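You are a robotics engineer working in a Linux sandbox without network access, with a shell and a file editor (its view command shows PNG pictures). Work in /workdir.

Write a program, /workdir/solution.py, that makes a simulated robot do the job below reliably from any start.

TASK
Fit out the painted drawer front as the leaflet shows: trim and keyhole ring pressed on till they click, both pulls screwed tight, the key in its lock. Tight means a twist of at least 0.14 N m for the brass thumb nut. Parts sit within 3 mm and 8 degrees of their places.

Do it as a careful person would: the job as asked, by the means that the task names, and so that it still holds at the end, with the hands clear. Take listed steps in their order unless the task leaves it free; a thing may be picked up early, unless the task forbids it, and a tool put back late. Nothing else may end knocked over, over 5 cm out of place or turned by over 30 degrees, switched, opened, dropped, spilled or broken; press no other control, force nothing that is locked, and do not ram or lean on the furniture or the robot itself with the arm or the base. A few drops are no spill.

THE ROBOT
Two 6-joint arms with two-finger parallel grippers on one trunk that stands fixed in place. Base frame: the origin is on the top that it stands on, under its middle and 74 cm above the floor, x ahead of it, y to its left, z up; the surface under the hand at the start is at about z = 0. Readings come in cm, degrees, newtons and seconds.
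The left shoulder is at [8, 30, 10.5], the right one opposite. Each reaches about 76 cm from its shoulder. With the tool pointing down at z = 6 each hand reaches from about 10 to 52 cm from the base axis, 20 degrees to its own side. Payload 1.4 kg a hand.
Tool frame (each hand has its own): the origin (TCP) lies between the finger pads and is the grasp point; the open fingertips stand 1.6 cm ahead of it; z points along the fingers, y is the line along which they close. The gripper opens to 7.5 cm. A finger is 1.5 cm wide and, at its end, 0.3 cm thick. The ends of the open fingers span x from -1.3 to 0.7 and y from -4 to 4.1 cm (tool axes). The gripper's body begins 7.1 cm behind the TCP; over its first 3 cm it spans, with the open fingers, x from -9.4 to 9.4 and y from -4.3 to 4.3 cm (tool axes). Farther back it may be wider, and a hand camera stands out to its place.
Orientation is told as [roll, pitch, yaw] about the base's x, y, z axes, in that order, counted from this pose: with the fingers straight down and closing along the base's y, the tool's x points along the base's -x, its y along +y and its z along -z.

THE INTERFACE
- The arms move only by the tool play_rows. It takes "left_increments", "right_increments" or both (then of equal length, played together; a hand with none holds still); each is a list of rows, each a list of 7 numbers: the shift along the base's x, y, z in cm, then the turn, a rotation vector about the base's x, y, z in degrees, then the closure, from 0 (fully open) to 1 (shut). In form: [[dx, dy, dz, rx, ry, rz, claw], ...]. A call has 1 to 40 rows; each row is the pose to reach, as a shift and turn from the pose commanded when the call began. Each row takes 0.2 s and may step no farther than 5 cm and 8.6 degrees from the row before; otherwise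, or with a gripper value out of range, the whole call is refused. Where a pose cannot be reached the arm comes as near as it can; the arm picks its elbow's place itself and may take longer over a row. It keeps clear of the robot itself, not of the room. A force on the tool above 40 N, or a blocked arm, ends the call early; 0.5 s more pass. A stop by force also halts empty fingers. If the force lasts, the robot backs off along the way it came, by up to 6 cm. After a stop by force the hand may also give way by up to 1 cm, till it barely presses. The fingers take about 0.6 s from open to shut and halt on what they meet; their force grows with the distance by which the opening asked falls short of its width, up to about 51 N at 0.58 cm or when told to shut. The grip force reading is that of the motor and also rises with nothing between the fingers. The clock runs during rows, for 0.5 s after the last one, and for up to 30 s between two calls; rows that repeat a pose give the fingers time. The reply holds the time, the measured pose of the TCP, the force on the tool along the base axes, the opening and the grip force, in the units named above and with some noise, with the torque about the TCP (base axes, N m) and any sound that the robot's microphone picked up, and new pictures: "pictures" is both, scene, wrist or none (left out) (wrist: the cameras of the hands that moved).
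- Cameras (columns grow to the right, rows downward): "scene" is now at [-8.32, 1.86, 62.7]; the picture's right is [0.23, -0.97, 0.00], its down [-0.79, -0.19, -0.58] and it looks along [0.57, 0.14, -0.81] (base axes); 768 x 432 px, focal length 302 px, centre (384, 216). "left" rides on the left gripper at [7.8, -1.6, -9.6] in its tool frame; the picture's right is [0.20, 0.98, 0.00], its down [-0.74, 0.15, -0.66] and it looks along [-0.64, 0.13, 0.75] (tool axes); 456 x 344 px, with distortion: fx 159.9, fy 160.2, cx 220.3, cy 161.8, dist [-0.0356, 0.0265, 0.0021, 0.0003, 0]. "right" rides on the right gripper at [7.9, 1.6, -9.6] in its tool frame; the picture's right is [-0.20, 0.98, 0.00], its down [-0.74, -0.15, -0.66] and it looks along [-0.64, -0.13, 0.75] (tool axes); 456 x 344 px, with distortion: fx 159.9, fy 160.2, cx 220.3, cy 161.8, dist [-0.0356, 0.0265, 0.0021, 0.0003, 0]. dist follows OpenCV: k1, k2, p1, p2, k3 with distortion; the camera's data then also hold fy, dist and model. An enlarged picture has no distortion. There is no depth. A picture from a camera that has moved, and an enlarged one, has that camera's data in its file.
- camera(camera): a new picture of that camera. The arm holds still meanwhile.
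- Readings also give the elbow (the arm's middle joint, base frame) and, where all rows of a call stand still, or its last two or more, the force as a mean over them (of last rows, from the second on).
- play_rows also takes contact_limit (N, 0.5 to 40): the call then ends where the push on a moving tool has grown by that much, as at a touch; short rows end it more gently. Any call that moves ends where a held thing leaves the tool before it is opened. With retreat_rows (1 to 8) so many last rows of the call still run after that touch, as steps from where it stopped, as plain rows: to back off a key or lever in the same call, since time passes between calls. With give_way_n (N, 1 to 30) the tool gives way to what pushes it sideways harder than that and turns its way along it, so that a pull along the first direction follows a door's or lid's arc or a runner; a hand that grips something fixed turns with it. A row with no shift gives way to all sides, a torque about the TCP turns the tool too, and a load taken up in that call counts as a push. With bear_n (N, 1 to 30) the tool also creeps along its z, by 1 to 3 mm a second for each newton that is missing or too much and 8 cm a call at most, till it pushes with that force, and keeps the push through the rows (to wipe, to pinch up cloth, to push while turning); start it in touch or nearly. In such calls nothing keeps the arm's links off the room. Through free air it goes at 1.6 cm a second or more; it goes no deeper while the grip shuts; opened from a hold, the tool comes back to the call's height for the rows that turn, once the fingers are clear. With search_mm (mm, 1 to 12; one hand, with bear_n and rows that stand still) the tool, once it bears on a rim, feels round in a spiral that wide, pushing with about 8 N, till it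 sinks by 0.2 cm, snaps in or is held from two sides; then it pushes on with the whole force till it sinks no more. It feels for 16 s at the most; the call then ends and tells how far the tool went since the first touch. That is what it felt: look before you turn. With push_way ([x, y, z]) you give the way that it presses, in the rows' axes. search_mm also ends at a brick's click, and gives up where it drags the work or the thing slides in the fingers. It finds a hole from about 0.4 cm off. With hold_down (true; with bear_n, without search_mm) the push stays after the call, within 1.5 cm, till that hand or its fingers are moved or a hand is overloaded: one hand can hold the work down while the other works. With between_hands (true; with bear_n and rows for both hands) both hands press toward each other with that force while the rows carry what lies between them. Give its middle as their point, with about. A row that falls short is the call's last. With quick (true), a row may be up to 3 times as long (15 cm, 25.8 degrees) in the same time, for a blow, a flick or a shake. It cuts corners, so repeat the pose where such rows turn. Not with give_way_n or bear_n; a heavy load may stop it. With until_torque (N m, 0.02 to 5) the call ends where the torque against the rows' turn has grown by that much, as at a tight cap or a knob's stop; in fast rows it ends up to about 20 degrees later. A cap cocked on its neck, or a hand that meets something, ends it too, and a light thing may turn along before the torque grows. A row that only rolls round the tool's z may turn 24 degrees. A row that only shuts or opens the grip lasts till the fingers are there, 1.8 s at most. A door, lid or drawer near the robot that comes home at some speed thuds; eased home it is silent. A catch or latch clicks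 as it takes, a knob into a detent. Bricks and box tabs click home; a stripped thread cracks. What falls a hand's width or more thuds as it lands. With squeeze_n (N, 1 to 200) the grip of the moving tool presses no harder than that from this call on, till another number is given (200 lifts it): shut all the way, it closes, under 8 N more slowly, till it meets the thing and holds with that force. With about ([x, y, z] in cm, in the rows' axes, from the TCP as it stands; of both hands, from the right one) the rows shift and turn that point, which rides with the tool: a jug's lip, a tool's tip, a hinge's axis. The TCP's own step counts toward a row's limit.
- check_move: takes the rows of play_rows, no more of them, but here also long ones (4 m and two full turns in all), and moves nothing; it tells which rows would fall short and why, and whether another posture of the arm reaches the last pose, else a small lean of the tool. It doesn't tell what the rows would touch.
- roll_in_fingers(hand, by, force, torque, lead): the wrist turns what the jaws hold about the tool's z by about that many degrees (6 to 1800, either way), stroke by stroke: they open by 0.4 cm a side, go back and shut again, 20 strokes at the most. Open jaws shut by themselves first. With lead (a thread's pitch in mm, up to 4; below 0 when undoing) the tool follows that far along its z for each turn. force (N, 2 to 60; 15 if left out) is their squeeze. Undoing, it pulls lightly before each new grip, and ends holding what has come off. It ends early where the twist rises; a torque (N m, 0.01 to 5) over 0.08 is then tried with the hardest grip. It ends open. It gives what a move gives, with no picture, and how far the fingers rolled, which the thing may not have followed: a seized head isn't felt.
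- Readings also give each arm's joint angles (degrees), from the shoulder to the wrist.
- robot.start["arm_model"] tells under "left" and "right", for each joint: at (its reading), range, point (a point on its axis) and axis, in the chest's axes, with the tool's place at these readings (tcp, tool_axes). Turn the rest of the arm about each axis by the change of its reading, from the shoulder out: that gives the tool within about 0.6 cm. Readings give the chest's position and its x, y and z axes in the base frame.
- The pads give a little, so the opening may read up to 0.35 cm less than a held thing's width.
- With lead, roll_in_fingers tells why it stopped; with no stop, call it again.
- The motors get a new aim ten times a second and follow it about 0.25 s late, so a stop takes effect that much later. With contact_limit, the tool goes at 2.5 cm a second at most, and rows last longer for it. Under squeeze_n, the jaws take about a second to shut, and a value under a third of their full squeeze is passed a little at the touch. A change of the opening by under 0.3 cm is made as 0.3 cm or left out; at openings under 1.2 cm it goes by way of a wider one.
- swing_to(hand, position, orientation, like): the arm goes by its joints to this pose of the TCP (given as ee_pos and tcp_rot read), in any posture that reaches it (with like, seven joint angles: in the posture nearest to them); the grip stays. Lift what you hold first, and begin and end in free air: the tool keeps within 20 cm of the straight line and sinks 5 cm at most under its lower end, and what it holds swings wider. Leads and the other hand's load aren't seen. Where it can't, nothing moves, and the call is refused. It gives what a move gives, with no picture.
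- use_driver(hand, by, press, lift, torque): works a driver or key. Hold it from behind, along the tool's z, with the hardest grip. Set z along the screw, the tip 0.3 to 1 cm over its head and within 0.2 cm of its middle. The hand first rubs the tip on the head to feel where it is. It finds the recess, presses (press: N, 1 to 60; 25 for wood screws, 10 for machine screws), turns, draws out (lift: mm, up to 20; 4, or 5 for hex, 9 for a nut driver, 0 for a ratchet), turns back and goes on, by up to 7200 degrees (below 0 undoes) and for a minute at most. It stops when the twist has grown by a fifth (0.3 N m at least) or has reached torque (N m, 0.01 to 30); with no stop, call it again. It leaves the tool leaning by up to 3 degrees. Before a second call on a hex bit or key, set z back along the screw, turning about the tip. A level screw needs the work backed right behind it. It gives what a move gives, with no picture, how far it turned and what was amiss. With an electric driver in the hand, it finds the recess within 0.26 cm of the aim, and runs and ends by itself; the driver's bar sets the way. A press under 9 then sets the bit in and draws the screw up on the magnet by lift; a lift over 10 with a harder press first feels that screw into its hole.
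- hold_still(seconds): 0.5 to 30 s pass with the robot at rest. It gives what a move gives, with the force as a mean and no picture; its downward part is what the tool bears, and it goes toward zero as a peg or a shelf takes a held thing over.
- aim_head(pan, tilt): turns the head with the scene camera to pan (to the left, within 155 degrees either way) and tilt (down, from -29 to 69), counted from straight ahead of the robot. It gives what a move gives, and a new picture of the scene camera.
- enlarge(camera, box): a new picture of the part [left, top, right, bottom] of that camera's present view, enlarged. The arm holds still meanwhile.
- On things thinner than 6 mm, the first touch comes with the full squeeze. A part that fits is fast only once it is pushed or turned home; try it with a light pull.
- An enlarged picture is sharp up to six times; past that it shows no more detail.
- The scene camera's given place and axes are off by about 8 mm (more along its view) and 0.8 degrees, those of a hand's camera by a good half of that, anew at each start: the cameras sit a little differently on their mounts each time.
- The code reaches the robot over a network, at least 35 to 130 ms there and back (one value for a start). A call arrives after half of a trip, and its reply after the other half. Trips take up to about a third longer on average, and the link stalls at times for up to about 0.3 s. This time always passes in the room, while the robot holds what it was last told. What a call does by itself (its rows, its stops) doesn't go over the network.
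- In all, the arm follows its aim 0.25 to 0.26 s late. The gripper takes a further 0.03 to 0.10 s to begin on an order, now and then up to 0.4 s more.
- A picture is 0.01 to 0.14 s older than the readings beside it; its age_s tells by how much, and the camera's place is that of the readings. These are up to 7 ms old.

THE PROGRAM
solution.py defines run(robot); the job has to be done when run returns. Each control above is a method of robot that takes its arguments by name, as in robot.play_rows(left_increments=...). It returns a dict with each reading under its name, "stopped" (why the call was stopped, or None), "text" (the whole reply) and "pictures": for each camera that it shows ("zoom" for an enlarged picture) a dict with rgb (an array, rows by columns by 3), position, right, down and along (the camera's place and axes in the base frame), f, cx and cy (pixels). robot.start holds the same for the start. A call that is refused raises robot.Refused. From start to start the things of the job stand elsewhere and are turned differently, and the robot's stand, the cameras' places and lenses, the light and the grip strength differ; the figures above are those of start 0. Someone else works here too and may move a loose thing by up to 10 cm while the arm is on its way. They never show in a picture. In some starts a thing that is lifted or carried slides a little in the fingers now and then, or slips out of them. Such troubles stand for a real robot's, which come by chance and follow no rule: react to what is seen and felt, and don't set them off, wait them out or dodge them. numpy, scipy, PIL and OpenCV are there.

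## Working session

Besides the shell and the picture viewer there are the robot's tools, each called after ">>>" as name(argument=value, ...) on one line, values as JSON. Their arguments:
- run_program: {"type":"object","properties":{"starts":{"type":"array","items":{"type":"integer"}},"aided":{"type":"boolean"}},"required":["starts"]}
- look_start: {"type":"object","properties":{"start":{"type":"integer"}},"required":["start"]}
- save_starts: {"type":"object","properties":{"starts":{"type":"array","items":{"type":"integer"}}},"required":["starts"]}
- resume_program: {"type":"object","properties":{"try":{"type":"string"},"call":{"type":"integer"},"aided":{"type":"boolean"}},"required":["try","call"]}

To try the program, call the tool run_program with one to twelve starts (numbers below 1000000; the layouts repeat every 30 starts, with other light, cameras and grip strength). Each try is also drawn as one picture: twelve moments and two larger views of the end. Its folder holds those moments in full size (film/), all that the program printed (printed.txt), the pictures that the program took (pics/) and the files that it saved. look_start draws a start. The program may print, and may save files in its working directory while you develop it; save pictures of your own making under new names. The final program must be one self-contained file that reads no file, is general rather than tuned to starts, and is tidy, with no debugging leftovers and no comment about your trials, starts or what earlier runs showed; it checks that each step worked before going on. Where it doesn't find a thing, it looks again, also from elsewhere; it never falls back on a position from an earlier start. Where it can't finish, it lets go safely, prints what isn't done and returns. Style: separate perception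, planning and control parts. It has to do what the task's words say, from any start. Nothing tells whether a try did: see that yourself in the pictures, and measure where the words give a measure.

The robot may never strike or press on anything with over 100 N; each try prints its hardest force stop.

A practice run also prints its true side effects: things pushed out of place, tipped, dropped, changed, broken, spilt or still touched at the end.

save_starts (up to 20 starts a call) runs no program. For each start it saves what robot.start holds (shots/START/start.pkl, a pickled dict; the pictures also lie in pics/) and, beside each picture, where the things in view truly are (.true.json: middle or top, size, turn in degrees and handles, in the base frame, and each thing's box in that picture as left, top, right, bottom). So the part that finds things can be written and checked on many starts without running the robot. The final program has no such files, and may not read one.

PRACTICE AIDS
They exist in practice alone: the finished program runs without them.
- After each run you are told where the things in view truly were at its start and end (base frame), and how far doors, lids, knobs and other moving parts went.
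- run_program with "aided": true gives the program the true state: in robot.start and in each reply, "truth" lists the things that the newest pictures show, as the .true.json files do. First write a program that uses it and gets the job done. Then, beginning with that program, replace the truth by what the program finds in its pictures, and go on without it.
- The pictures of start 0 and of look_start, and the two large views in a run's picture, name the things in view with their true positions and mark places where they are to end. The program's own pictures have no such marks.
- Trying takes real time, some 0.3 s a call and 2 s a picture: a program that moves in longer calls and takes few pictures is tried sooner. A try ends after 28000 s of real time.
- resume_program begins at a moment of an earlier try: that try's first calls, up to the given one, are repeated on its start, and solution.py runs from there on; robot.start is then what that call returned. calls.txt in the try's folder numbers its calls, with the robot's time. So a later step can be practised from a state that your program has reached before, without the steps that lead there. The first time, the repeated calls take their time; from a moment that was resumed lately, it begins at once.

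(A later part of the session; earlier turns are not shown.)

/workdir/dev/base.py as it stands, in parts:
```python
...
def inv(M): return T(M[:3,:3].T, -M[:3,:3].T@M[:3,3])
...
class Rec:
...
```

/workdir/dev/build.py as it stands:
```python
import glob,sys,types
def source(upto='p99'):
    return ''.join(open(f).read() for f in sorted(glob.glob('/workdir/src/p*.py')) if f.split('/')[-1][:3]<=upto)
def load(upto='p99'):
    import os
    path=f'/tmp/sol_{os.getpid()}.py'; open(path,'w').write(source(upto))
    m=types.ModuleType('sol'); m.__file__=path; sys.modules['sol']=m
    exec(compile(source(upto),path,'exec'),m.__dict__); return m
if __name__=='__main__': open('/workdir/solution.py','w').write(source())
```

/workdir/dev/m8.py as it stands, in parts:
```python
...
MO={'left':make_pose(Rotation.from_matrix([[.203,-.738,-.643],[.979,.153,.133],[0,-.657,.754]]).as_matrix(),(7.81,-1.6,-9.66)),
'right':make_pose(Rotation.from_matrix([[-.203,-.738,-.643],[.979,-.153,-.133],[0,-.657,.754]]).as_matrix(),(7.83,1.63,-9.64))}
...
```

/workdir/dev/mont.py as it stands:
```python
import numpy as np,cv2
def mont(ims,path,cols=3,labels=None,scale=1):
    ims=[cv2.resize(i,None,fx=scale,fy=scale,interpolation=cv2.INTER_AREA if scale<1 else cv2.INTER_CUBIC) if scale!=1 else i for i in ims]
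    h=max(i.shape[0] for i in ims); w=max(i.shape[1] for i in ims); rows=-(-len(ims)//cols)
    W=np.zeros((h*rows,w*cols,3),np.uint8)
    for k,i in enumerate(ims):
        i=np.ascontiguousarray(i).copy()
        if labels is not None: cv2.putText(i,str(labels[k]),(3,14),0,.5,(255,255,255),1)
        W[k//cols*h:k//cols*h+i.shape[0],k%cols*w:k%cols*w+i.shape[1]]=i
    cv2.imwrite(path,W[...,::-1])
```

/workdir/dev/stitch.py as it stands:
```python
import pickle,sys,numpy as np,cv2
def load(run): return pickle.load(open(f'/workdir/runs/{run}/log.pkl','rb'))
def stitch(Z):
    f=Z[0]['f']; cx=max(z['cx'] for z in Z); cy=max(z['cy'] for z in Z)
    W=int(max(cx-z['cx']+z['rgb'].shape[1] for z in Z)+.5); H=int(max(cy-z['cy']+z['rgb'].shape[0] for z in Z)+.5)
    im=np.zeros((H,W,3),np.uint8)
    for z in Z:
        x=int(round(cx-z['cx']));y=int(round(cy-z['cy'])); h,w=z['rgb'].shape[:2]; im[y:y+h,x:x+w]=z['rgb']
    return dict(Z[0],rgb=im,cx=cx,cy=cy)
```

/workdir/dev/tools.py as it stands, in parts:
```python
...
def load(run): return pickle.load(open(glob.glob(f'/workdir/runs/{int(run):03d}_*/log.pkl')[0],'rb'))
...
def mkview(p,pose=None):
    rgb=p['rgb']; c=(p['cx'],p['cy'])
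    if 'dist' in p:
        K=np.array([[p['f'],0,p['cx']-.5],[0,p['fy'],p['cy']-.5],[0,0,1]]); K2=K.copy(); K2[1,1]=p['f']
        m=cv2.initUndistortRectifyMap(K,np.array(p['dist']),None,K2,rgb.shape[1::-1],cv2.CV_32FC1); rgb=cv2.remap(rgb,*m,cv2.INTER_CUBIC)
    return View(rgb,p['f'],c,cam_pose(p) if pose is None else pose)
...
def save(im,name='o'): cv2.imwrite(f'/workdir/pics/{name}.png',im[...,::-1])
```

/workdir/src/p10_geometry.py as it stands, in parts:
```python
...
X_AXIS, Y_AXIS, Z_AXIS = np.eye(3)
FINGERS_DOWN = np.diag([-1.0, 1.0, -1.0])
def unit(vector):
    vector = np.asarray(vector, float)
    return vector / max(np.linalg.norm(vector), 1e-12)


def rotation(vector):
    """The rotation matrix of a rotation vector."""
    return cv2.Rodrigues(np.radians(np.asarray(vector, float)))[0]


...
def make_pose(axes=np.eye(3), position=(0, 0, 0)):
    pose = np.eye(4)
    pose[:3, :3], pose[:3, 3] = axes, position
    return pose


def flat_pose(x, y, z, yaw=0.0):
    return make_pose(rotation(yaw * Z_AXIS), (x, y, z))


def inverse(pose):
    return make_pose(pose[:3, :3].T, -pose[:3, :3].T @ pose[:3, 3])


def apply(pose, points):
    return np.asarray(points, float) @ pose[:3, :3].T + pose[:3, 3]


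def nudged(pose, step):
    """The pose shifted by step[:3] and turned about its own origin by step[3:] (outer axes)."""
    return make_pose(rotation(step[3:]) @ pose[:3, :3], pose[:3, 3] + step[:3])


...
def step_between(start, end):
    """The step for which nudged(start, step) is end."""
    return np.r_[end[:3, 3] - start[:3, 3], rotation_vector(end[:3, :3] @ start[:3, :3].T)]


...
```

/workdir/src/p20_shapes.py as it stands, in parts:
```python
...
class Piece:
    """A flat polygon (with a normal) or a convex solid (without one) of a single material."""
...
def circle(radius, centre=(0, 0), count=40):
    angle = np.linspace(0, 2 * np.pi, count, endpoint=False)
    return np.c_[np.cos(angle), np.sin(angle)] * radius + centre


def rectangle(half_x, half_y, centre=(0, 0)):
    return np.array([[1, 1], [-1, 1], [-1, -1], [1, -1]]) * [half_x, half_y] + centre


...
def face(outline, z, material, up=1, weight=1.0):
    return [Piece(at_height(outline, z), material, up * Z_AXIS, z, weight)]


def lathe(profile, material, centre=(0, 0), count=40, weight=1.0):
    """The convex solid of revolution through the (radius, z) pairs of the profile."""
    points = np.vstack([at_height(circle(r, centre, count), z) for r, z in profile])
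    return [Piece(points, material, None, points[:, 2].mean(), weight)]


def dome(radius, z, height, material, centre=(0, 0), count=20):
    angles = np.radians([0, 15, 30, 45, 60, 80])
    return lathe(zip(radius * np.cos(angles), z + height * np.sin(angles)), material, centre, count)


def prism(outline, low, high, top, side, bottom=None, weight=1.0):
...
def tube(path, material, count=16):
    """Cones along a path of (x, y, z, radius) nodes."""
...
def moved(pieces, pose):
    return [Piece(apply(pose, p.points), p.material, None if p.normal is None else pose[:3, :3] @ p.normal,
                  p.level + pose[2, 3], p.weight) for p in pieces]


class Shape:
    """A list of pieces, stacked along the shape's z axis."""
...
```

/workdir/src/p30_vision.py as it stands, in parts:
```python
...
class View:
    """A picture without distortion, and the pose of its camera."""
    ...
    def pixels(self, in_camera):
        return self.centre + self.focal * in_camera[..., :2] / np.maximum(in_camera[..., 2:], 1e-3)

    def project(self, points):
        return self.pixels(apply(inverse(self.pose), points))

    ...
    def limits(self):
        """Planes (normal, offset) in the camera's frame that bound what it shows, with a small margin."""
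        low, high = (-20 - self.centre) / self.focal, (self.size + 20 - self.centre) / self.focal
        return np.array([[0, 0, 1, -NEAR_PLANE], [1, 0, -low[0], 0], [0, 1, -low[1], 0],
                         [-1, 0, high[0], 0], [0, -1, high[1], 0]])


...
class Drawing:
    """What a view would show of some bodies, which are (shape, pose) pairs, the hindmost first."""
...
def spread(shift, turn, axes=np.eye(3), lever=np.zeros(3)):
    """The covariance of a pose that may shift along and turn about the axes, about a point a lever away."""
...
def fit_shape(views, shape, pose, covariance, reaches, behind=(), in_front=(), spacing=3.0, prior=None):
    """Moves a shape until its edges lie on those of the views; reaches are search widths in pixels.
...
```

View /workdir/pics/w.png

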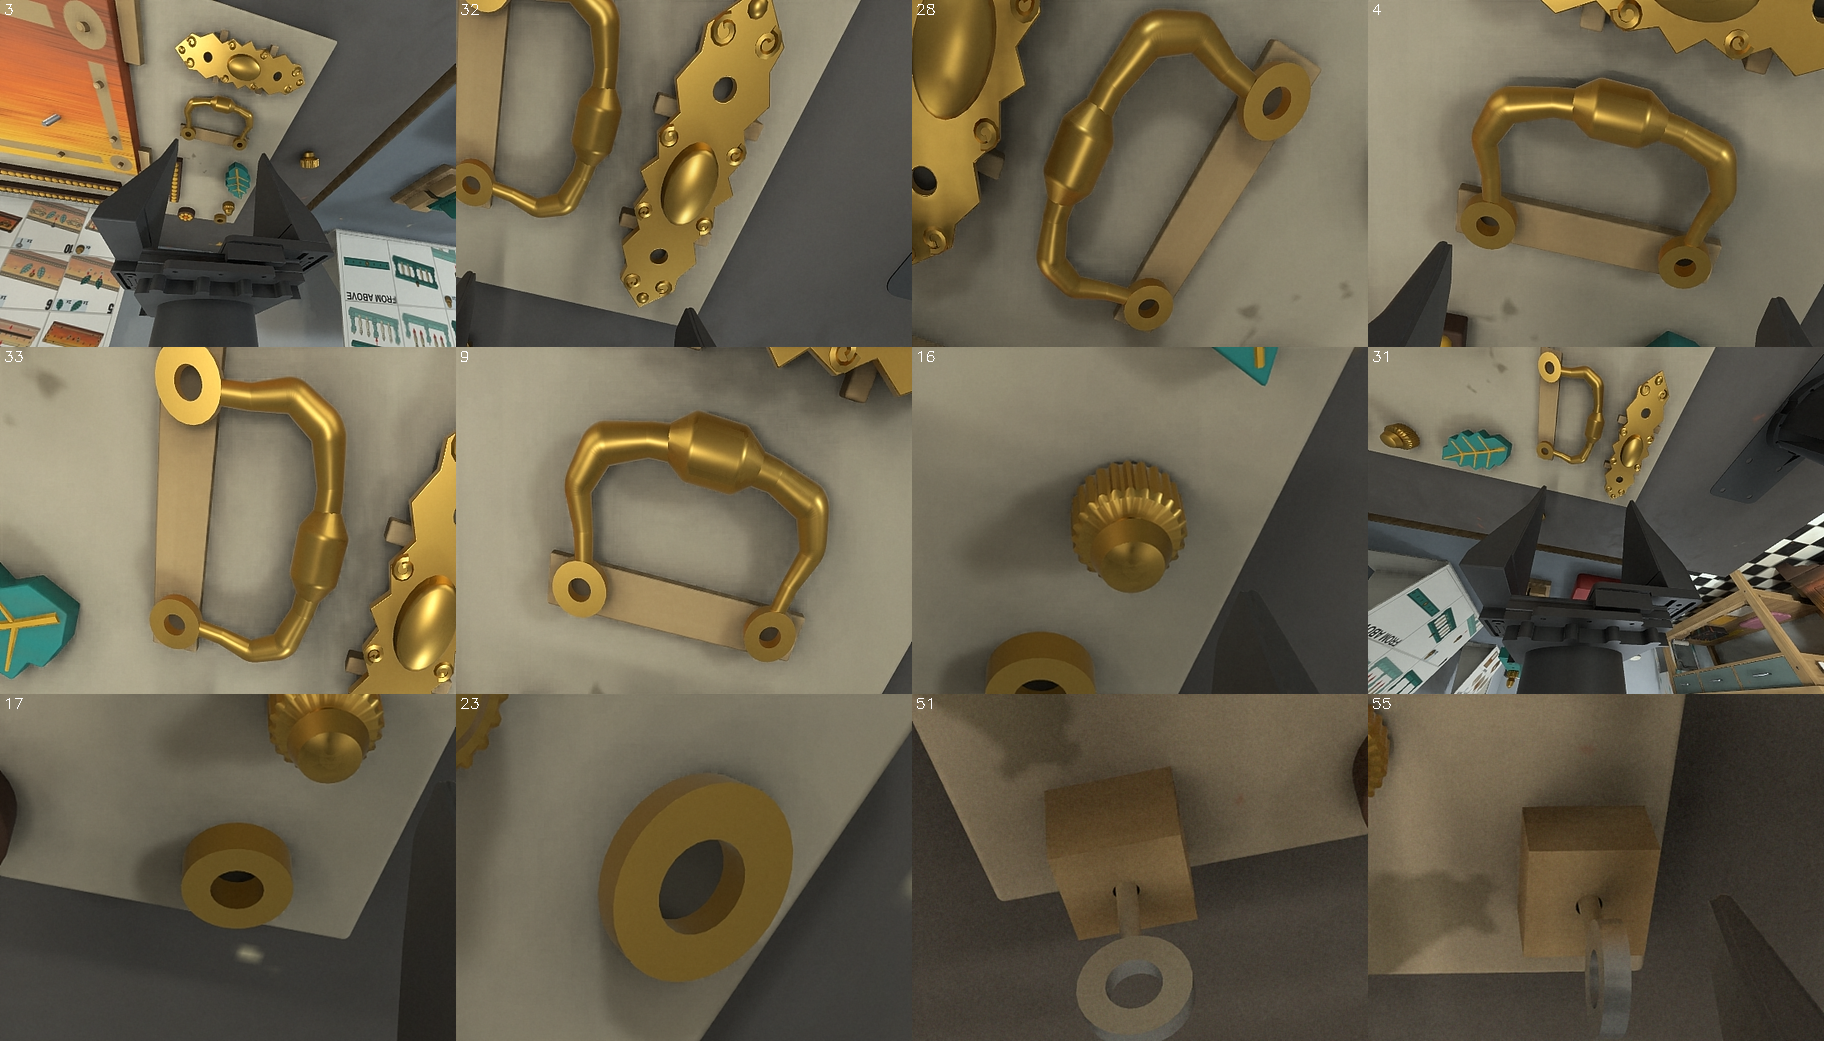

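```bash
cd /workdir && cat > src/p25_kit.py <<'E'


# ======================================================================================
# Models: the kit, its parts and the gripper
# The kit frame has its origin on the middle of the board's top, x away from the robot, y to its left.
# ======================================================================================

SHEET_LEVEL, TABLE_LEVEL = -1.94, -3.34
SHEET_OUTLINE = rectangle(16.355, 41.87, (5.765, 0))
SIGNS = (1, -1)
LONG_SEAT_X, SHORT_SEAT_Y = 7.1, 22.1
STUD_X, STUD_YS, STUD_HEIGHT = 1.6, (10.3, 16.7), 1.73
BARREL, BARREL_HEIGHT = (0.4, 0.0), 0.8
PEG_HEIGHT = 0.6
LEAF_SEAT = (0.5, 4.45)
LEAF_PEGS = ((1.38, 4.72), (-1.05, 3.8))
LEAF_OUTLINE = np.c_[
    [3.55, 2.09, 1.87, 0.79, 0.28, -0.62, -1.23, -1.92, -2.43, -3.21, -3.51, -2.30, -1.33, -0.83, 0.16, 0.78, 1.46,
     2.08, 2.47, 2.97],
    [1.72, 1.53, 2.12, 1.63, 2.11, 1.44, 1.70, 0.84, 0.90, -0.17, -1.36, -2.05, -1.66, -2.13, -1.46, -1.72, -0.87,
     -0.92, 0.05, 0.25]]
PLATE_QUARTER = np.array([(1.44, 0.6), (1.72, 1.45), (1.24, 2.24), (1.73, 3.15), (1.24, 4.03), (1.31, 4.76),
                          (0.6, 5.45)])
PLATE_THICKNESS, EYE_THICKNESS, EYE_SPACING = 0.35, 0.59, 3.2
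KEY_BOW = 4.52


def peg(centre):
    return (lathe([(0.305, 0), (0.305, PEG_HEIGHT - 0.1), (0.225, PEG_HEIGHT)], "peg", centre, 20)
            + face(circle(0.225, centre, 20), PEG_HEIGHT, "peg_top"))


def board_pieces():
    outline = rectangle(8.92, 23.95)
    pieces = prism(outline, SHEET_LEVEL, 0, "paint", "paint_side", weight=0)[:-1] + face(outline, 0, "paint", weight=0.3)
    pegs = []
    for s in SIGNS:
        pieces += face(rectangle(0.635, 19.73, (s * LONG_SEAT_X, 0)), 0, "bare")
        pieces += face(rectangle(4.73, 0.635, (0, s * SHORT_SEAT_Y)), 0, "bare")
        pieces += face((0.9 * LEAF_OUTLINE + LEAF_SEAT) * [1, s], 0, "bare", weight=0.3)
        pegs += [(x, s * y) for x, y in LEAF_PEGS]
        for t in SIGNS:
            pieces += face(circle(1.405, (s * LONG_SEAT_X, t * SHORT_SEAT_Y)), 0, "bare")
            pegs += [(s * LONG_SEAT_X, t * SHORT_SEAT_Y), (s * LONG_SEAT_X, t * 15), (s * 3, t * SHORT_SEAT_Y)]
        for y in STUD_YS:
            pieces += lathe([(0.3, 0), (0.3, STUD_HEIGHT - 0.15), (0.2, STUD_HEIGHT)], "steel", (STUD_X, s * y), 20)
    pieces += [piece for centre in pegs for piece in peg(centre)]
    pieces += lathe([(0.584, 0), (0.584, BARREL_HEIGHT)], "barrel", BARREL)
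    pieces += face(circle(0.584, BARREL), BARREL_HEIGHT, "bright_steel") + face(circle(0.29, BARREL), BARREL_HEIGHT, "hole")
    return pieces


def block(half_x, half_y, centre, height, weight=0.0):
    return prism(rectangle(half_x, half_y, centre), SHEET_LEVEL, SHEET_LEVEL + height, "block", "block_side", weight=weight)


def sheet_pieces():
    """The plywood sheet with the jig round the board and the rests of the pulls and the key."""
    pieces = prism(SHEET_OUTLINE, TABLE_LEVEL, SHEET_LEVEL, "sheet", "ply_edge", weight=0)[:-1]
    pieces += face(SHEET_OUTLINE, SHEET_LEVEL, "sheet", weight=0.5)
    for s in SIGNS:
        pieces += block(0.6, 4.0, (1.04, s * 33.45), 0.4)
        for t in SIGNS:
            pieces += block(0.6, 2.5, (s * 9.6, t * 21.5), 1.0) + block(2.5, 0.6, (s * 6.5, t * 24.6), 1.0)
            pieces += block(2.3, 0.25, (-7.2, s * 34.5 + t * 2.15), 0.8)
    return pieces + block(1.4, 1.4, (20.26, -38.5), 2.0, 0.5)


def moulding_pieces(length):
    pieces = prism(rectangle(0.78, length / 2 - 0.02), 0, 1.05, "walnut", "walnut_side")
    for y in np.arange(length) - length / 2 + 0.5:
        pieces += dome(0.41, 1.05, 0.42, "gold", (0, y))
    return pieces


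def disc(radius, height, side, end):
    return face(circle(radius), 0, end, -1) + lathe([(radius, 0), (radius, height)], side) + face(circle(radius), height, end)


def rosette_pieces():
    pieces = disc(1.69, 1.08, "walnut_side", "walnut") + dome(0.48, 1.08, 0.5, "orange")
    return pieces + [piece for centre in circle(0.975, count=8) for piece in dome(0.366, 1.08, 0.44, "gold", centre)]


def leaf_pieces(side):
    return prism(LEAF_OUTLINE * [1, side], 0, 1.1, "teal", "teal_side")


def ring_pieces():
    bore = circle(0.61)
    return disc(1.29, 0.95, "brass", "brass_face") + face(bore, 0.95, "bore") + face(bore, 0, "bore", -1)


def plate_pieces():
    half = np.vstack([[(1.92, 0)], PLATE_QUARTER, [(0, 6)], PLATE_QUARTER[::-1] * [-1, 1]])
    pieces = prism(np.vstack([half, -half]), 0, PLATE_THICKNESS, "brass_face", "brass")
    for s in SIGNS:
        pieces += face(circle(0.35, (0, s * EYE_SPACING)), PLATE_THICKNESS, "bore")
    boss = dome(1.0, PLATE_THICKNESS, 1.4 - PLATE_THICKNESS, "brass_face")[0]
    return pieces + [Piece(boss.points * [1, 1.55, 1], boss.material, None, boss.level, 0)]


def bail_pieces():
    arm = np.array([(-0.7, 3.2, 0.25, 0.26), (-1.62, 3.3, 0.3, 0.28), (-2.7, 3.61, 0.28, 0.37), (-3.8, 3.09, 0.3, 0.47),
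                    (-4.15, 1.94, 0.28, 0.385), (-4.3, 1.17, 0.29, 0.385)])
    knuckle = lathe([(0.46, -1.17), (0.77, -0.68), (0.77, 0.68), (0.46, 1.17)], "brass")
    pieces = moved(knuckle, make_pose(rotation(90 * X_AXIS), (-4.3, 0, 0.29)))
    for s in SIGNS:
        eye = disc(0.85, EYE_THICKNESS, "brass", "brass_face") + face(circle(0.36), EYE_THICKNESS, "bore")
        pieces += tube(arm * [1, s, 1, 1], "brass") + moved(eye, flat_pose(0, s * EYE_SPACING, 0))
    return pieces


def nut_pieces():
    return (lathe([(1.08, 0), (1.08, 1.0), (0.68, 1.5)], "brass")
            + lathe([(0.68, 1.5), (0.65, 1.9), (0.45, 2.25), (0.05, 2.4)], "brass"))


def key_pieces():
    bow = disc(1.18, 0.45, "key", "key_face") + face(circle(0.6), 0.45, "sheet") + face(circle(0.6), 0, "sheet", -1)
    bow = moved(bow, make_pose(rotation(90 * Y_AXIS), (-0.225, 0, KEY_BOW)))
    return lathe([(0.23, 0), (0.23, KEY_BOW - 1.15)], "key") + bow


BOARD, SHEET = Shape(board_pieces()), Shape(sheet_pieces())

OPEN_GAP, FINGERTIP = 7.5, 1.4
FINGER_TIP = [(0.62, 0, 1.38), (0.57, 0.294, 1.38), (-0.51, 0, 1.385), (-0.51, 0.294, 1.385)]
FINGER_WAIST = [(-0.03, 0, -1.33), (0.61, 0.769, -1.34), (-1.77, 0, -0.04), (-1.77, 0.615, -0.04)]
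FINGER_ROOT = [(-0.73, 0.271, -4.94), (0.665, 2.458, -5.41), (-5.39, 0.271, -3.92), (-5.39, 1.966, -3.92)]


def box_points(low, high):
    return np.array(list(itertools.product(*zip(low, high))), float)


def finger_pieces(gap):
    return [Piece((np.array(points) + [0, gap / 2, 0]) * [1, s, 1], "finger")
            for s in SIGNS for points in (FINGER_TIP + FINGER_WAIST, FINGER_WAIST + FINGER_ROOT)]


def gripper_shape(gap):
    """The fingers, whose edges count, and the carriages and housing, which only hide things."""
    reach = gap / 2 + 2.9
    boxes = [((-6.2, -reach, -7.5), (0.9, reach, -4.6)), ((-8, -5.2, -13), (0.5, 5.2, -7))]
    return Shape(finger_pieces(gap) + [Piece(box_points(*box), "finger", None, -8, 0) for box in boxes])
E
cat > src/p50_kinematics.py <<'E'


# ======================================================================================
# Planning: the arms' kinematics
# ======================================================================================

JOINTS = [0, 1, 3, 4, 5, 6]
JOINT_MARGIN = np.array([5, 5, 8, 4, 5, 4])


def signed_angle(axis, source, target):
    """The turn about the axis that takes the source direction nearest to the target; rows broadcast."""
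    sine = (np.cross(source, target) * axis).sum(axis=-1)
    cosine = (source * target).sum(axis=-1) - (source * axis).sum(axis=-1) * (target * axis).sum(axis=-1)
    return np.degrees(np.arctan2(sine, cosine))


def turned(vectors, axis, angle):
    """The vectors turned about the axis; rows broadcast."""
    angle = np.radians(np.asarray(angle))[..., None]
    along = axis * (vectors * axis).sum(axis=-1, keepdims=True)
    return along + (vectors - along) * np.cos(angle) + np.cross(axis, vectors) * np.sin(angle)


class Linkage:
    """One arm's six joints in the kit frame: a swivel, three parallel hinges, a wrist yaw and a roll."""

    def __init__(self, model, chest):
        self.rest = np.array(model["at"])[JOINTS]
        self.limits = np.array(model["range"])[JOINTS]
        self.points = apply(chest, np.array(model["point"])[JOINTS])
        self.axes = np.array([unit(axis) for axis in np.array(model["axis"])[JOINTS]]) @ chest[:3, :3].T
        self.tool = chest @ make_pose(Rotation.from_matrix(np.transpose(model["tool_axes"])).as_matrix(), model["tcp"])
        self.wrist = self.points[4] + self.axes[4] * ((self.points[5] - self.points[4]) @ self.axes[4])

    def chain(self, angles):
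        """The tool's pose, and a point on and the direction of each joint's axis."""
        link, points, axes = np.eye(4), [], []
        for point, axis, change in zip(self.points, self.axes, angles - self.rest):
            points.append(apply(link, point))
            axes.append(link[:3, :3] @ axis)
            turn = rotation(axis * change)
            link = link @ make_pose(turn, point - turn @ point)
        return link @ self.tool, np.array(points), np.array(axes)

    def pose(self, angles):
        return self.chain(angles)[0]

    def solve(self, poses):
        """The elbow-up joint angles for each pose; not a number where the arm is too short."""
        change = np.asarray(poses) @ inverse(self.tool)
        swivel, hinge, yaw, roll = self.axes[[0, 1, 4, 5]]
        foot, shoulder, elbow, cuff = self.points[:4]
        wrist = change[..., :3, :3] @ self.wrist + change[..., :3, 3] - foot
        first = signed_angle(swivel, np.cross(hinge, Z_AXIS), wrist)
        wrist, roll_now, yaw_now = (turned(v, swivel, -first) for v in (wrist, change[..., :3, :3] @ roll,
                                                                        change[..., :3, :3] @ yaw))
        pitch = signed_angle(hinge, np.cross(hinge, roll), np.cross(hinge, roll_now))
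        span = wrist + foot - turned(self.wrist - cuff, hinge, pitch) - shoulder
        upper, lower = elbow - shoulder, cuff - elbow
        lengths = np.linalg.norm([upper, lower], axis=1)
        cosine = ((span ** 2).sum(axis=-1) - lengths @ lengths) / (2 * lengths.prod())
        third = np.degrees(np.arccos(np.where(np.abs(cosine) < 1, cosine, np.nan))) - signed_angle(hinge, upper, lower)
        second = signed_angle(hinge, upper + turned(lower, hinge, third), span)
        yaw_axis = turned(yaw, hinge, pitch)
        fifth = signed_angle(yaw_axis, turned(roll, hinge, pitch), roll_now)
        sixth = signed_angle(roll_now, yaw_axis, yaw_now)
        angles = self.rest + np.stack([first, second, third, pitch - second - third, fifth, sixth], axis=-1)
        middle = self.limits.mean(axis=1)
        return (angles - middle + 180) % 360 - 180 + middle

    def slack(self, angles):
        """How many degrees the angles keep from the nearest limit; below zero where they can't be taken."""
        room = np.minimum(angles - self.limits[:, 0], self.limits[:, 1] - angles) - JOINT_MARGIN
        return np.nan_to_num(room, nan=-180).min(axis=-1)
E
cd dev && cat > t.py <<'E'
from tools import *
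import json
for s in (0,11,5):
  o=pickle.load(open(f'/workdir/shots/{s}/start.pkl','rb'))
  for side in ('left','right'):
    K=Linkage(o['arm_model'][side],make_pose(np.eye(3),o['chest position']))
    rng=np.random.default_rng(0); Q=rng.uniform([-70,-20,20,-60,30,-110],[70,60,120,85,150,110],(300,6))
    P=np.array([K.pose(q) for q in Q]); t=time.time(); R=K.solve(P); dt=time.time()-t
    e=np.abs(R-Q).max(1); print(s,side,np.percentile(e,[50,90,99,100]),dt,K.rest)
o=pickle.load(open(f'/workdir/shots/0/start.pkl','rb'))
from m8 import MO
ims=[]
for side in ('left','right'):
    v=mkview(o['pictures'][side],MO[side]); d=Drawing(v,[(gripper_shape(7.5),np.eye(4))]); im=(255*(v.rgb/255.)**.55).astype(np.uint8); m=(d.ids>0).astype(np.uint8); im[cv2.dilate(m,None)>m]=(0,255,0); ims.append(im)
V={k:View(*v) for k,v in pickle.load(open('/workdir/pics/V7.pkl','rb')).items()}
for i in (3,0,4,28):
    v=V[i]; d=Drawing(v,[(SHEET,np.eye(4)),(BOARD,np.eye(4))]); im=v.rgb.copy(); m=d.ids.astype(np.float32); im[cv2.dilate(m,np.ones((2,2)))>m]=(0,255,0); ims.append(im)
mont(ims,'/workdir/pics/w.png',3,scale=1.4)
E
python3 t.py
```

```text
0 left [  0.004   0.013 180.008 207.128] 0.00118255615234375 [ 0.39 25.6  76.17 79.09 89.58  0.38]
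0 right [  0.016   0.054 180.001 207.07 ] 0.001050710678100586 [ 0.41 26.65 73.28 82.   89.79  0.52]
11 left [  0.018   0.077 180.025 207.09 ] 0.001039743423461914 [-54.6   23.16  79.71  76.08  90.66 -54.16]
11 right [  0.012   0.041 180.001 207.095] 0.0009899139404296875 [ 0.37 26.6  73.38 81.69 89.66  0.54]
5 left [  0.004   0.014 180.002 206.95 ] 0.0010693073272705078 [ 0.42 25.6  76.23 79.16 89.71  0.46]
5 right [  0.005   0.017 180.002 207.088] 0.00098419189453125 [-59.51  22.04  79.87  77.    90.93 -59.21]
```

View /workdir/pics/w.png

```text
read_image /workdir/pics/w.png failed: ret.returncode=1, ret.stderr=b'convert: the picture is 12903x2420 pixels; each side may be at most 4096\n'
```

```bash
cd /workdir/dev && sed -i 's/(3,0,4,28)/(3,27,4,28)/' t.py && python3 t.py >/dev/null
```

```text
(no output)
```

View /workdir/pics/w.png

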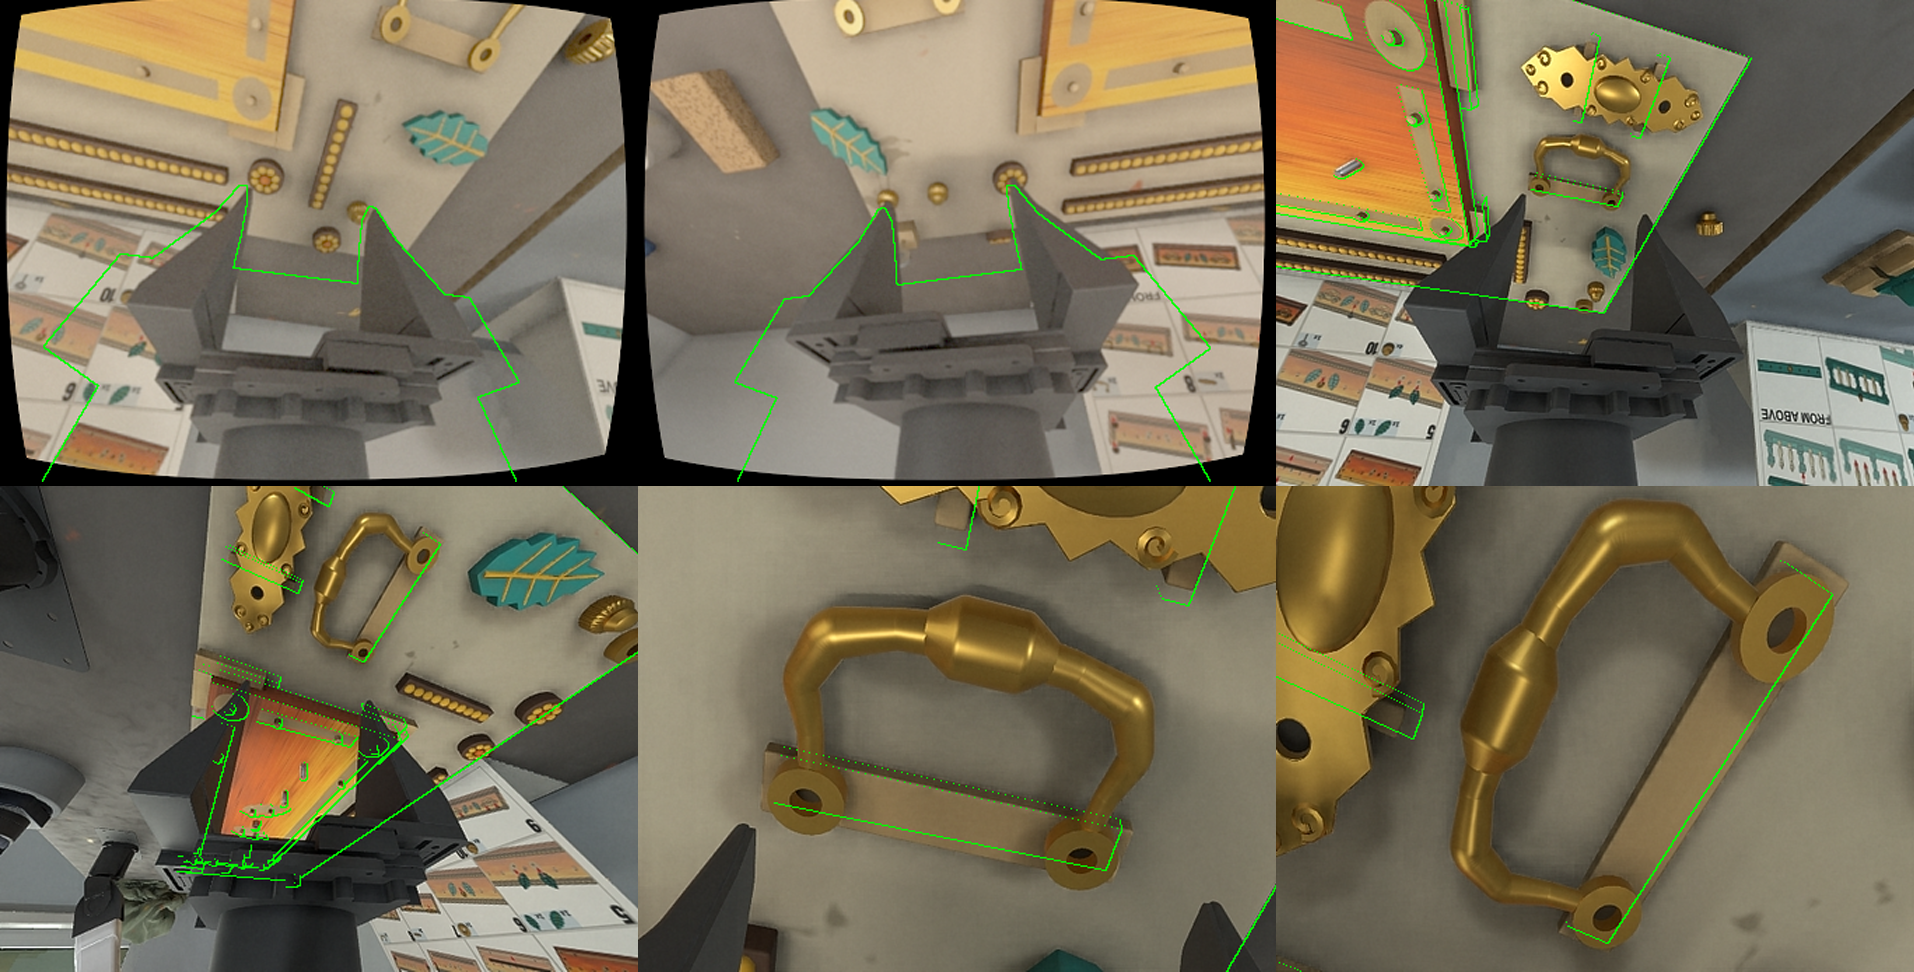

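```bash
cd /workdir && python3 - <<'E'
import re
p='src/p25_kit.py'; s=open(p).read()
s=s.replace('''    reach = gap / 2 + 2.9
    boxes = [((-6.2, -reach, -7.5), (0.9, reach, -4.6)), ((-8, -5.2, -13), (0.5, 5.2, -7))]''','''    reach = gap / 2 + 2.7
    boxes = [((-6.2, -reach, -7.5), (0.7, reach, -5.6)), ((-8, -5.2, -13), (0, 5.2, -7))]''')
s=s.replace("block(0.6, 4.0, (1.04, s * 33.45), 0.4)","block(0.75, 4.25, (1.1, s * 33.45), 0.4)").replace("block(2.3, 0.25, (-7.2, s * 34.5 + t * 2.15), 0.8)","block(2.3, 0.28, (-7.3, s * 34.5 + t * 2.15), 0.8)")
open(p,'w').write(s)
E
cat > src/p55_errors.py <<'E'


class ArmErrors:
    """A Kalman filter for where the tool truly is, given what the motors read.

    Its state holds the arm's footing (shift and turn), and each joint's offset, sag under its load, and play.
    """
    PLAY = np.array([0.25, 0.2, 0.2, 0.3, 0.4, 0.5])
    PLAY_TRAVEL = 25.0
    USUAL_LOADS = np.array([1, 90, 45, 10, 8, 8])
    JITTER = np.diag([0.02] * 3 + [0.06] * 3) ** 2

    def __init__(self, linkage, angles):
        self.linkage, self.angles = linkage, angles
        self.state = np.zeros(24)
        self.covariance = np.diag(np.r_[1.0, 1.0, 0.5, 0.4, 0.4, 1.0, [1.5] * 6, [1.2] * 6, self.PLAY] ** 2)

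    def loads(self, angles):
        tool, points, axes = self.linkage.chain(angles)
        masses = [(2, 1.5, points[2]), (3, 1.0, points[3]), (6, 0.8, apply(tool, (-3.5, 0, -10)))]
        torques = sum(mass * (np.arange(6) < joints) * (np.cross(place - points, -Z_AXIS) * axes).sum(axis=1)
                      for joints, mass, place in masses)
        return torques / self.USUAL_LOADS

    def correction(self, angles):
        """The motion that takes the pose read at these angles to the true one."""
        footing, offsets, sags, play = self.state.reshape(4, 6)
        foot = make_pose(position=self.linkage.points[0])
        true = self.linkage.pose(angles + offsets + sags * self.loads(angles) + play)
        return nudged(foot, footing) @ inverse(foot) @ true @ inverse(self.linkage.pose(angles))

    def reading_for(self, pose):
        """The pose to be read when the tool truly has this one."""
        reading = pose
        for _ in range(3):
            angles = self.linkage.solve(reading)
            reading = inverse(self.correction(self.angles if np.isnan(angles).any() else angles)) @ pose
        return reading

    def follow(self, angles):
        """The play of the joints is the less known the farther they have moved."""
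        kept = np.r_[np.ones(18), np.full(6, np.exp(-np.linalg.norm(angles - self.angles) / self.PLAY_TRAVEL))]
        self.angles, self.state = angles, self.state * kept
        self.covariance = self.covariance * np.outer(kept, kept) + np.diag((1 - kept ** 2) * np.tile(self.PLAY, 4) ** 2)

    def slopes(self):
        tool, points, axes = self.linkage.chain(self.angles)
        joints = np.vstack([np.radians(np.cross(axes, tool[:3, 3] - points)).T, axes.T])
        return np.hstack([carried_to(tool[:3, 3] - points[0]), joints, joints * self.loads(self.angles), joints])

    def doubt(self):
        """The covariance of the tool's pose."""
        slopes = self.slopes()
        return slopes @ self.covariance @ slopes.T + self.JITTER

    def learn(self, step, covariance):
        """Takes in a sighting that has moved the believed pose by the step and narrowed its doubt to the covariance."""
        doubt = self.doubt()
        gain = self.covariance @ self.slopes().T @ np.linalg.inv(doubt)
        self.state = self.state + gain @ step
        self.covariance = self.covariance - gain @ (doubt - covariance) @ gain.T
E
cat >> src/p10_geometry.py <<'E'


def carried_to(lever):
    """The matrix that turns a body's small step at one point into its step at a point a lever away."""
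    matrix = np.eye(6)
    matrix[:3, 3:] = np.radians(np.cross(np.eye(3), lever)).T
    return matrix
E
cat > src/p70_arm.py <<'E'


# ======================================================================================
# Control: one arm with its gripper and camera
# ======================================================================================

class Link:
    """The robot's controls; keeps the latest readings."""

    def __init__(self, robot):
        self.robot, self.start, self.readings = robot, robot.start, robot.start
        self.base = np.eye(4)

    def call(self, control, **arguments):
        reply = getattr(self.robot, control)(**arguments)
        if "left_ee_pos" in reply:
            self.readings = reply
        return reply

    def picture(self, camera, box):
        return self.call("enlarge", camera=camera, box=[int(round(value)) for value in box])["pictures"]["zoom"]


def camera_pose(picture):
    axes = np.transpose([picture["right"], picture["down"], picture["along"]])
    return make_pose(Rotation.from_matrix(axes).as_matrix(), picture["position"])


def view_of(picture, pose):
    return View(picture["rgb"], picture["f"], (picture["cx"], picture["cy"]), pose)


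def box_round(pixels, size, least_width):
    """The box, shaped like the picture and inside it, that holds the pixels."""
    low, high = np.clip(pixels.min(axis=0), 0, size), np.clip(pixels.max(axis=0), 0, size)
    extent = size * min(1.0, max(least_width / size[0], *((high - low) / size)))
    corner = np.clip((low + high - extent) / 2, 0, size - extent)
    return np.r_[corner, corner + extent]


class Arm:
    ROW_SHIFT, ROW_TURN, ROW_JOINTS = 3.0, 7.0, 5.0

    def __init__(self, link, side):
        self.link, self.side = link, side
        chest = make_pose(np.transpose(link.start["chest axes"]), link.start["chest position"])
        self.linkage = Linkage(link.start["arm_model"][side], link.base @ chest)
        self.errors = ArmErrors(self.linkage, self.angles())
        picture = link.start["pictures"][side]
        self.lens = view_of(picture, np.eye(4))
        self.mount = inverse(self.reading()) @ link.base @ camera_pose(picture)
        self.closure = 1 - self.gap() / OPEN_GAP

    def read(self, name):
        return self.link.readings[f"{self.side}_{name}"]

    def angles(self):
        return np.array(self.read("joint angles"))[JOINTS]

    def gap(self):
        return self.read("finger_gap")

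    def force(self):
        return self.link.base[:3, :3] @ self.read("contact_force")

    def reading(self):
        axes = Rotation.from_euler("xyz", self.read("tcp_rot"), degrees=True).as_matrix() @ FINGERS_DOWN
        return self.link.base @ make_pose(axes, self.read("ee_pos"))

    def pose(self):
        """Where the tool is believed to be."""
        return self.errors.correction(self.angles()) @ self.reading()

    def call(self, control, **arguments):
        reply = self.link.call(control, **arguments)
        self.errors.follow(self.angles())
        return reply

    def play(self, steps, **options):
        """Plays steps, given in the kit's axes, as rows."""
        to_base = self.link.base[:3, :3]
        rows = [[*map(float, step[:3] @ to_base), *map(float, step[3:] @ to_base), float(self.closure)] for step in steps]
        return self.call("play_rows", **{f"{self.side}_increments": rows}, **options)

    def shift(self, step, pace=1.0, **options):
        """Moves along a straight line by the step."""
        share = max(np.linalg.norm(step[:3]) / self.ROW_SHIFT, np.linalg.norm(step[3:]) / self.ROW_TURN) / pace
        count = int(np.clip(np.ceil(share), 1, 40))
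        return self.play([step * (row + 1) / count for row in range(count)], **options)

    def glide(self, pose, pace=1.0, **options):
        return self.shift(step_between(self.reading(), self.errors.reading_for(pose)), pace, **options)

    def swing(self, waypoints):
        """Moves by the joints through the given sets of angles."""
        path = [self.angles()]
        for angles in waypoints:
            count = max(1, int(np.ceil(np.abs(angles - path[-1]).max() / self.ROW_JOINTS)))
            while True:
                leg = np.linspace(path[-1], angles, count + 1)
                poses = [self.linkage.pose(node) for node in leg]
                steps = np.array([step_between(a, b) for a, b in zip(poses, poses[1:])])
                if np.all(np.linalg.norm(steps.reshape(-1, 2, 3), axis=2) <= [self.ROW_SHIFT, self.ROW_TURN]):
                    break
                count += 1
            path += list(leg[1:])
        poses = [self.linkage.pose(node) for node in path]
        for first in range(0, len(poses) - 1, 40):
            reply = self.play([step_between(poses[first], pose) for pose in poses[first + 1:first + 41]])
            if reply["stopped"]:
                return False
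        return True

    def set_gap(self, gap, **options):
        self.closure = float(np.clip(1 - gap / OPEN_GAP, 0, 1))
        return self.play([np.zeros(6)] * 2, **options)

    def view(self, points=None, least_width=76):
        """A picture of all that the camera sees, or an enlarged one of some points."""
        camera, size = self.pose() @ self.mount, self.lens.size
        box = np.r_[0, 0, size] if points is None else box_round(self.lens.project(apply(inverse(camera), points)),
                                                                size, least_width)
        return view_of(self.link.picture(self.side, box), camera)

    def locate(self, views, scenery, in_hand=()):
        """Corrects the believed pose, and the views' poses, by fitting the fixed things to the views."""
        believed, doubt = self.pose(), self.errors.doubt()
        carry = carried_to(-believed[:3, 3])
        nearby = [(shape, believed @ pose) for shape, pose in [*in_hand, (gripper_shape(self.gap()), np.eye(4))]]
        width = 2.5 * max(view.focal for view in views) * (np.sqrt(np.trace(doubt[:3, :3])) / 18 + 0.002)
        reaches = [reach for reach in (40, 28, 20, 14, 9, 6) if reach < width] + [4, 3, 2]
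        fit = fit_shape(views, scenery, np.eye(4), carry @ doubt @ carry.T, reaches, in_front=nearby, fixed_front=True)
        back = np.linalg.inv(carry)
        self.errors.learn(step_between(believed, inverse(fit.pose) @ believed), back @ fit.covariance @ back.T)
        for view in views:
            view.pose = inverse(fit.pose) @ view.pose
        return fit

    def calibrate(self, scenery):
        """Finds where the camera sits by fitting the fingers to a picture of them."""
        tool, fingers = self.pose(), Shape(finger_pieces(self.gap()))
        view = self.view(apply(tool, fingers.points[fingers.points[:, 2] > -2] * 1.4))
        view.pose = self.mount
        doubt = spread(np.array([0.5, 0.5, 0.8]), 0.4, self.mount[:3, :3], self.mount[:3, 3])
        fits = [fit_shape([view], fingers, make_pose(position=self.mount[:3, :3] @ guess), doubt, [30, 20, 12, 8, 5, 3, 2],
                          behind=[(scenery, inverse(tool))], prior=np.eye(4))
                for guess in np.vstack([np.zeros(3), 0.7 * np.eye(3), -0.7 * np.eye(3)])]
        best = max(fits, key=lambda fit: fit.match)
        self.mount = inverse(best.pose) @ self.mount
        return best
E
sed -i 's/, in_front=nearby, fixed_front=True)/, in_front=nearby)/' src/p70_arm.py
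cat >> src/p25_kit.py <<'E'
E
cat > dev/exp.py <<'E'
import sys,pickle,time
sys.path.insert(0,'/workdir/dev')
from tools import *
from base import Rec
def stacked(*shapes):
    out=[]
    for i,s in enumerate(shapes): out+=s.pieces
    return Shape(out)
KIT=stacked(SHEET,BOARD)
def truth(o): return o.get('truth',[])
def setup(robot):
    rob=Rec(robot); link=Link(rob)
    th=truth(robot.start); th=th['things'] if isinstance(th,dict) else th
    k=np.mean([t['centre'] for t in th if 'plate' in t['name']],0)+[7.24,0,0]; k[2]=3.34
    link.base=make_pose(position=-k)
    return rob,link,Arm(link,'left'),Arm(link,'right')
def down(x,y,z,roll=0,lean=0): return make_pose(rotation(roll*Z_AXIS)@rotation(lean*Y_AXIS)@FINGERS_DOWN,(x,y,z))
def goto(a,G):
    q=a.linkage.solve(a.errors.reading_for(G)); assert a.linkage.slack(q)>-3,(q,G)
    a.swing([q])
def fix(a,pts=None,scen=None,**k):
    v=[a.view()]+([a.view(pts)] if pts is not None else []); b=a.pose(); f=a.locate(v,scen or KIT,**k)
    print('  fix',a.side,step_between(b,a.pose()).round(2),'match %.2f'%f.match,f.samples); return v
E
cat > solution.py <<'E'
import sys
sys.path.insert(0,'/workdir/dev')
from exp import *
def run(robot):
    rob,link,L,R=setup(robot); D=[]
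    try:
        for a,s in ((L,1),(R,-1)):
            goto(a,down(3,s*14,9)); f=a.calibrate(KIT); print('mount',a.mount[:3,3],f.match)
            fix(a); fix(a)
            G=down(1.6,s*13,4); a.glide(G); fix(a); a.glide(G); fix(a)
            pts=np.array([[-3,s*8,0],[8,s*18,0]])
            if s==1:
              for ax in range(6):
                for d in (1,1,1,1,1,1,-1,-1,-1,-1,-1,-1):
                    st=np.zeros(6); st[ax]=d*(.1 if ax<3 else .4); r0=a.reading(); p0=a.pose(); a.play([st]); r1=a.reading()
                    v=[a.view(pts)]; f=fit_shape(v,KIT,np.eye(4),spread(.3,1),[6,3,2],in_front=[(gripper_shape(7.5),a.pose())]); tr=inverse(f.pose)@a.pose()
                    D.append((ax,d,r1,tr,a.angles(),a.force()))
                    print(ax,d,step_between(r0,r1).round(2),step_between(D[-2][3] if len(D)>1 else p0,tr).round(2),a.force().round(1))
            a.set_gap(0); a.glide(down(-2,s*13,2.6)); fix(a); print('z',a.pose()[2,3])
            r=a.shift(np.array([0,0,-2.5,0,0,0]),pace=.1,contact_limit=5); print(r['text']); fix(a,pts); print('touch z',a.pose()[:3,3])
            r=a.play([np.zeros(6)]*10,bear_n=10); print(r['text']); fix(a,pts); print('press z',a.pose()[:3,3])
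            r=a.play([np.zeros(6)]*15,bear_n=25,hold_down=True); print(r['text']); fix(a,pts); print('press z',a.pose()[:3,3])
            a.shift(np.array([0,0,5,0,0,0])); print(a.pose()[:3,3]); fix(a); a.set_gap(7.5)
            goto(a,down(3,s*30,10))
    finally: rob.save(); pickle.dump(D,open('D.pkl','wb'))
E
cd dev && python3 -c "import exp"
```

```text
(no output)
```

>>> run_program(starts=[12], aided=true)

```text
start 12: the program ran to its end; ended at 104 s after 192 calls; force stops 0; side effects: none; picture: runs/010_start12/film.png
truly, at the start (base frame, cm): brass back plate middle [22.0, 36.5, 2.9], turned -90.0 degrees; brass bail pull middle [28.1, 35.5, 2.2], turned -90.0 degrees; brass back plate middle [22.0, -32.5, 2.9], turned -90.0 degrees; brass bail pull middle [28.1, -31.5, 2.2], turned -90.0 degrees; drawer key middle [49.5, -36.5, 4.3], turned -90.0 degrees; long moulding middle [43.8, 2.0, 2.1], turned -90.0 degrees; short moulding middle [40.0, 31.0, 2.1], turned -90.0 degrees; left carved leaf middle [37.3, 40.5, 2.0], turned -90.0 degrees; corner rosette middle [48.5, 27.0, 2.1], turned -90.0 degrees; corner rosette middle [49.3, 33.5, 2.1], turned -90.0 degrees; brass thumb nut middle [31.0, 49.4, 1.0], turned -166.0 degrees; brass thumb nut middle [44.5, 41.0, 2.6], turned 90.0 degrees; long moulding middle [48.6, 2.0, 2.1], turned -90.0 degrees; short moulding middle [17.0, -27.4, 0.7], turned 177.0 degrees; right carved leaf middle [37.3, -36.5, 2.0], turned -90.0 degrees; corner rosette middle [44.1, -25.7, 2.1], turned 102.0 degrees
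truly, at the end (base frame, cm): brass back plate middle [22.0, 36.5, 2.9], turned -90.0 degrees; brass bail pull middle [28.1, 35.5, 2.2], turned -90.0 degrees; brass back plate middle [22.0, -32.5, 2.9], turned -90.0 degrees; brass bail pull middle [28.1, -31.5, 2.2], turned -90.0 degrees; drawer key middle [49.5, -36.5, 4.3], turned -90.0 degrees; long moulding middle [43.8, 2.0, 2.1], turned -90.0 degrees; short moulding middle [40.0, 31.0, 2.1], turned -90.0 degrees; left carved leaf middle [37.3, 40.5, 2.0], turned -90.0 degrees; corner rosette middle [48.5, 27.0, 2.1], turned -90.0 degrees; corner rosette middle [49.3, 33.5, 2.1], turned -90.0 degrees; brass thumb nut middle [31.0, 49.4, 1.0], turned -166.0 degrees; brass thumb nut middle [44.5, 41.0, 2.6], turned 90.0 degrees; long moulding middle [48.6, 2.0, 2.1], turned -90.0 degrees; short moulding middle [17.0, -27.4, 0.7], turned 177.0 degrees; right carved leaf middle [37.3, -36.5, 2.0], turned -90.0 degrees; corner rosette middle [44.1, -25.7, 2.1], turned 102.0 degrees
ight_elbow: [11.77, -25.49, 36.4]
right joints allow a turn about the tool's z of: [80.0, -160.0]
chest position: [0.02, -0.0, 10.51]
chest axes: [[1.0, 0.0, 0.0], [0.0, 1.0, 0.0], [0.0, 0.0, 1.0]]
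head pan, tilt: [4.2, 58.3]
stopped in row 8 (right hand): the force on the tool changed by as much as was asked; the commanded pose now lies on the row's line, as far along as the tool got
  fix right [-0.01  0.07  0.01 -0.02 -0.12  0.19] match 0.86 1514
touch z [ -2.109 -13.007   1.471]
t: 95.6
left_ee_pos: [32.07, 32.11, 13.64]
left_tcp_rot: [1.9, 1.0, -1.5]
left_contact_force: [0.6, -0.3, -0.7]
left_mean force: [-0.05, -0.03, -0.04]
left_moment: [-0.01, 0.02, 0.0]
left_finger_gap: 7.5
left_grasp_force: 0.0
left_joint angles: [-2.7, 8.1, 0.0, 93.5, 79.3, 91.9, -4.2]
left_elbow: [11.69, 30.32, 36.6]
right_ee_pos: [27.2, -10.66, 5.05]
right_tcp_rot: [0.2, -1.7, -0.6]
right_contact_force: [1.5, -0.4, 10.9]
right_mean force: [0.67, -0.09, 8.69]
right_moment: [-0.08, 0.06, 0.03]
right_finger_gap: 0.0
right_grasp_force: 35.3
right_joint angles: [37.5, 11.5, 0.0, 108.8, 58.2, 90.9, 38.1]
right_elbow: [11.81, -25.58, 36.39]
right joints allow a turn about the tool's z of: [80.0, -160.0]
chest position: [0.02, -0.0, 10.51]
chest axes: [[1.0, 0.0, 0.0001], [0.0, 1.0, 0.0], [-0.0001, 0.0, 1.0]]
head pan, tilt: [4.2, 58.3]
  fix right [ 0.01 -0.01  0.03  0.05 -0.02 -0.09] match 0.86 1521
press z [ -2.07  -12.963   1.441]
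t: 99.5
left_ee_pos: [32.07, 32.11, 13.64]
left_tcp_rot: [1.9, 1.0, -1.5]
left_contact_force: [0.0, -0.8, -0.7]
left_mean force: [-0.12, -0.08, 0.06]
left_moment: [0.0, -0.02, 0.03]
left_finger_gap: 7.5
left_grasp_force: 0.1
left_joint angles: [-2.7, 8.1, 0.0, 93.5, 79.3, 91.9, -4.2]
left_elbow: [11.69, 30.32, 36.6]
right_ee_pos: [27.13, -10.6, 4.92]
right_tcp_rot: [1.6, -1.9, -0.6]
right_contact_force: [0.8, -2.3, 24.6]
right_mean force: [0.81, -2.05, 22.4]
right_still pressing with: 25
right_moment: [-0.08, 0.18, -0.02]
right_finger_gap: 0.0
right_grasp_force: 34.8
right_joint angles: [37.1, 10.6, 0.0, 110.2, 56.7, 89.9, 37.6]
right_elbow: [11.49, -25.91, 36.5]
right joints allow a turn about the tool's z of: [80.0, -160.0]
chest position: [0.02, -0.0, 10.51]
chest axes: [[1.0, 0.0, 0.0002], [0.0, 1.0, -0.0001], [-0.0002, 0.0001, 1.0]]
head pan, tilt: [4.2, 58.3]
  fix right [ 0.06 -0.09  0.12  0.1  -0.06 -0.05] match 0.86 1518
press z [ -2.08  -12.992   1.429]
[ -2.177 -12.967   2.929]
  fix right [ 0.02  0.12 -0.14  0.15  0.06 -0.03] match 0.83 1254
```

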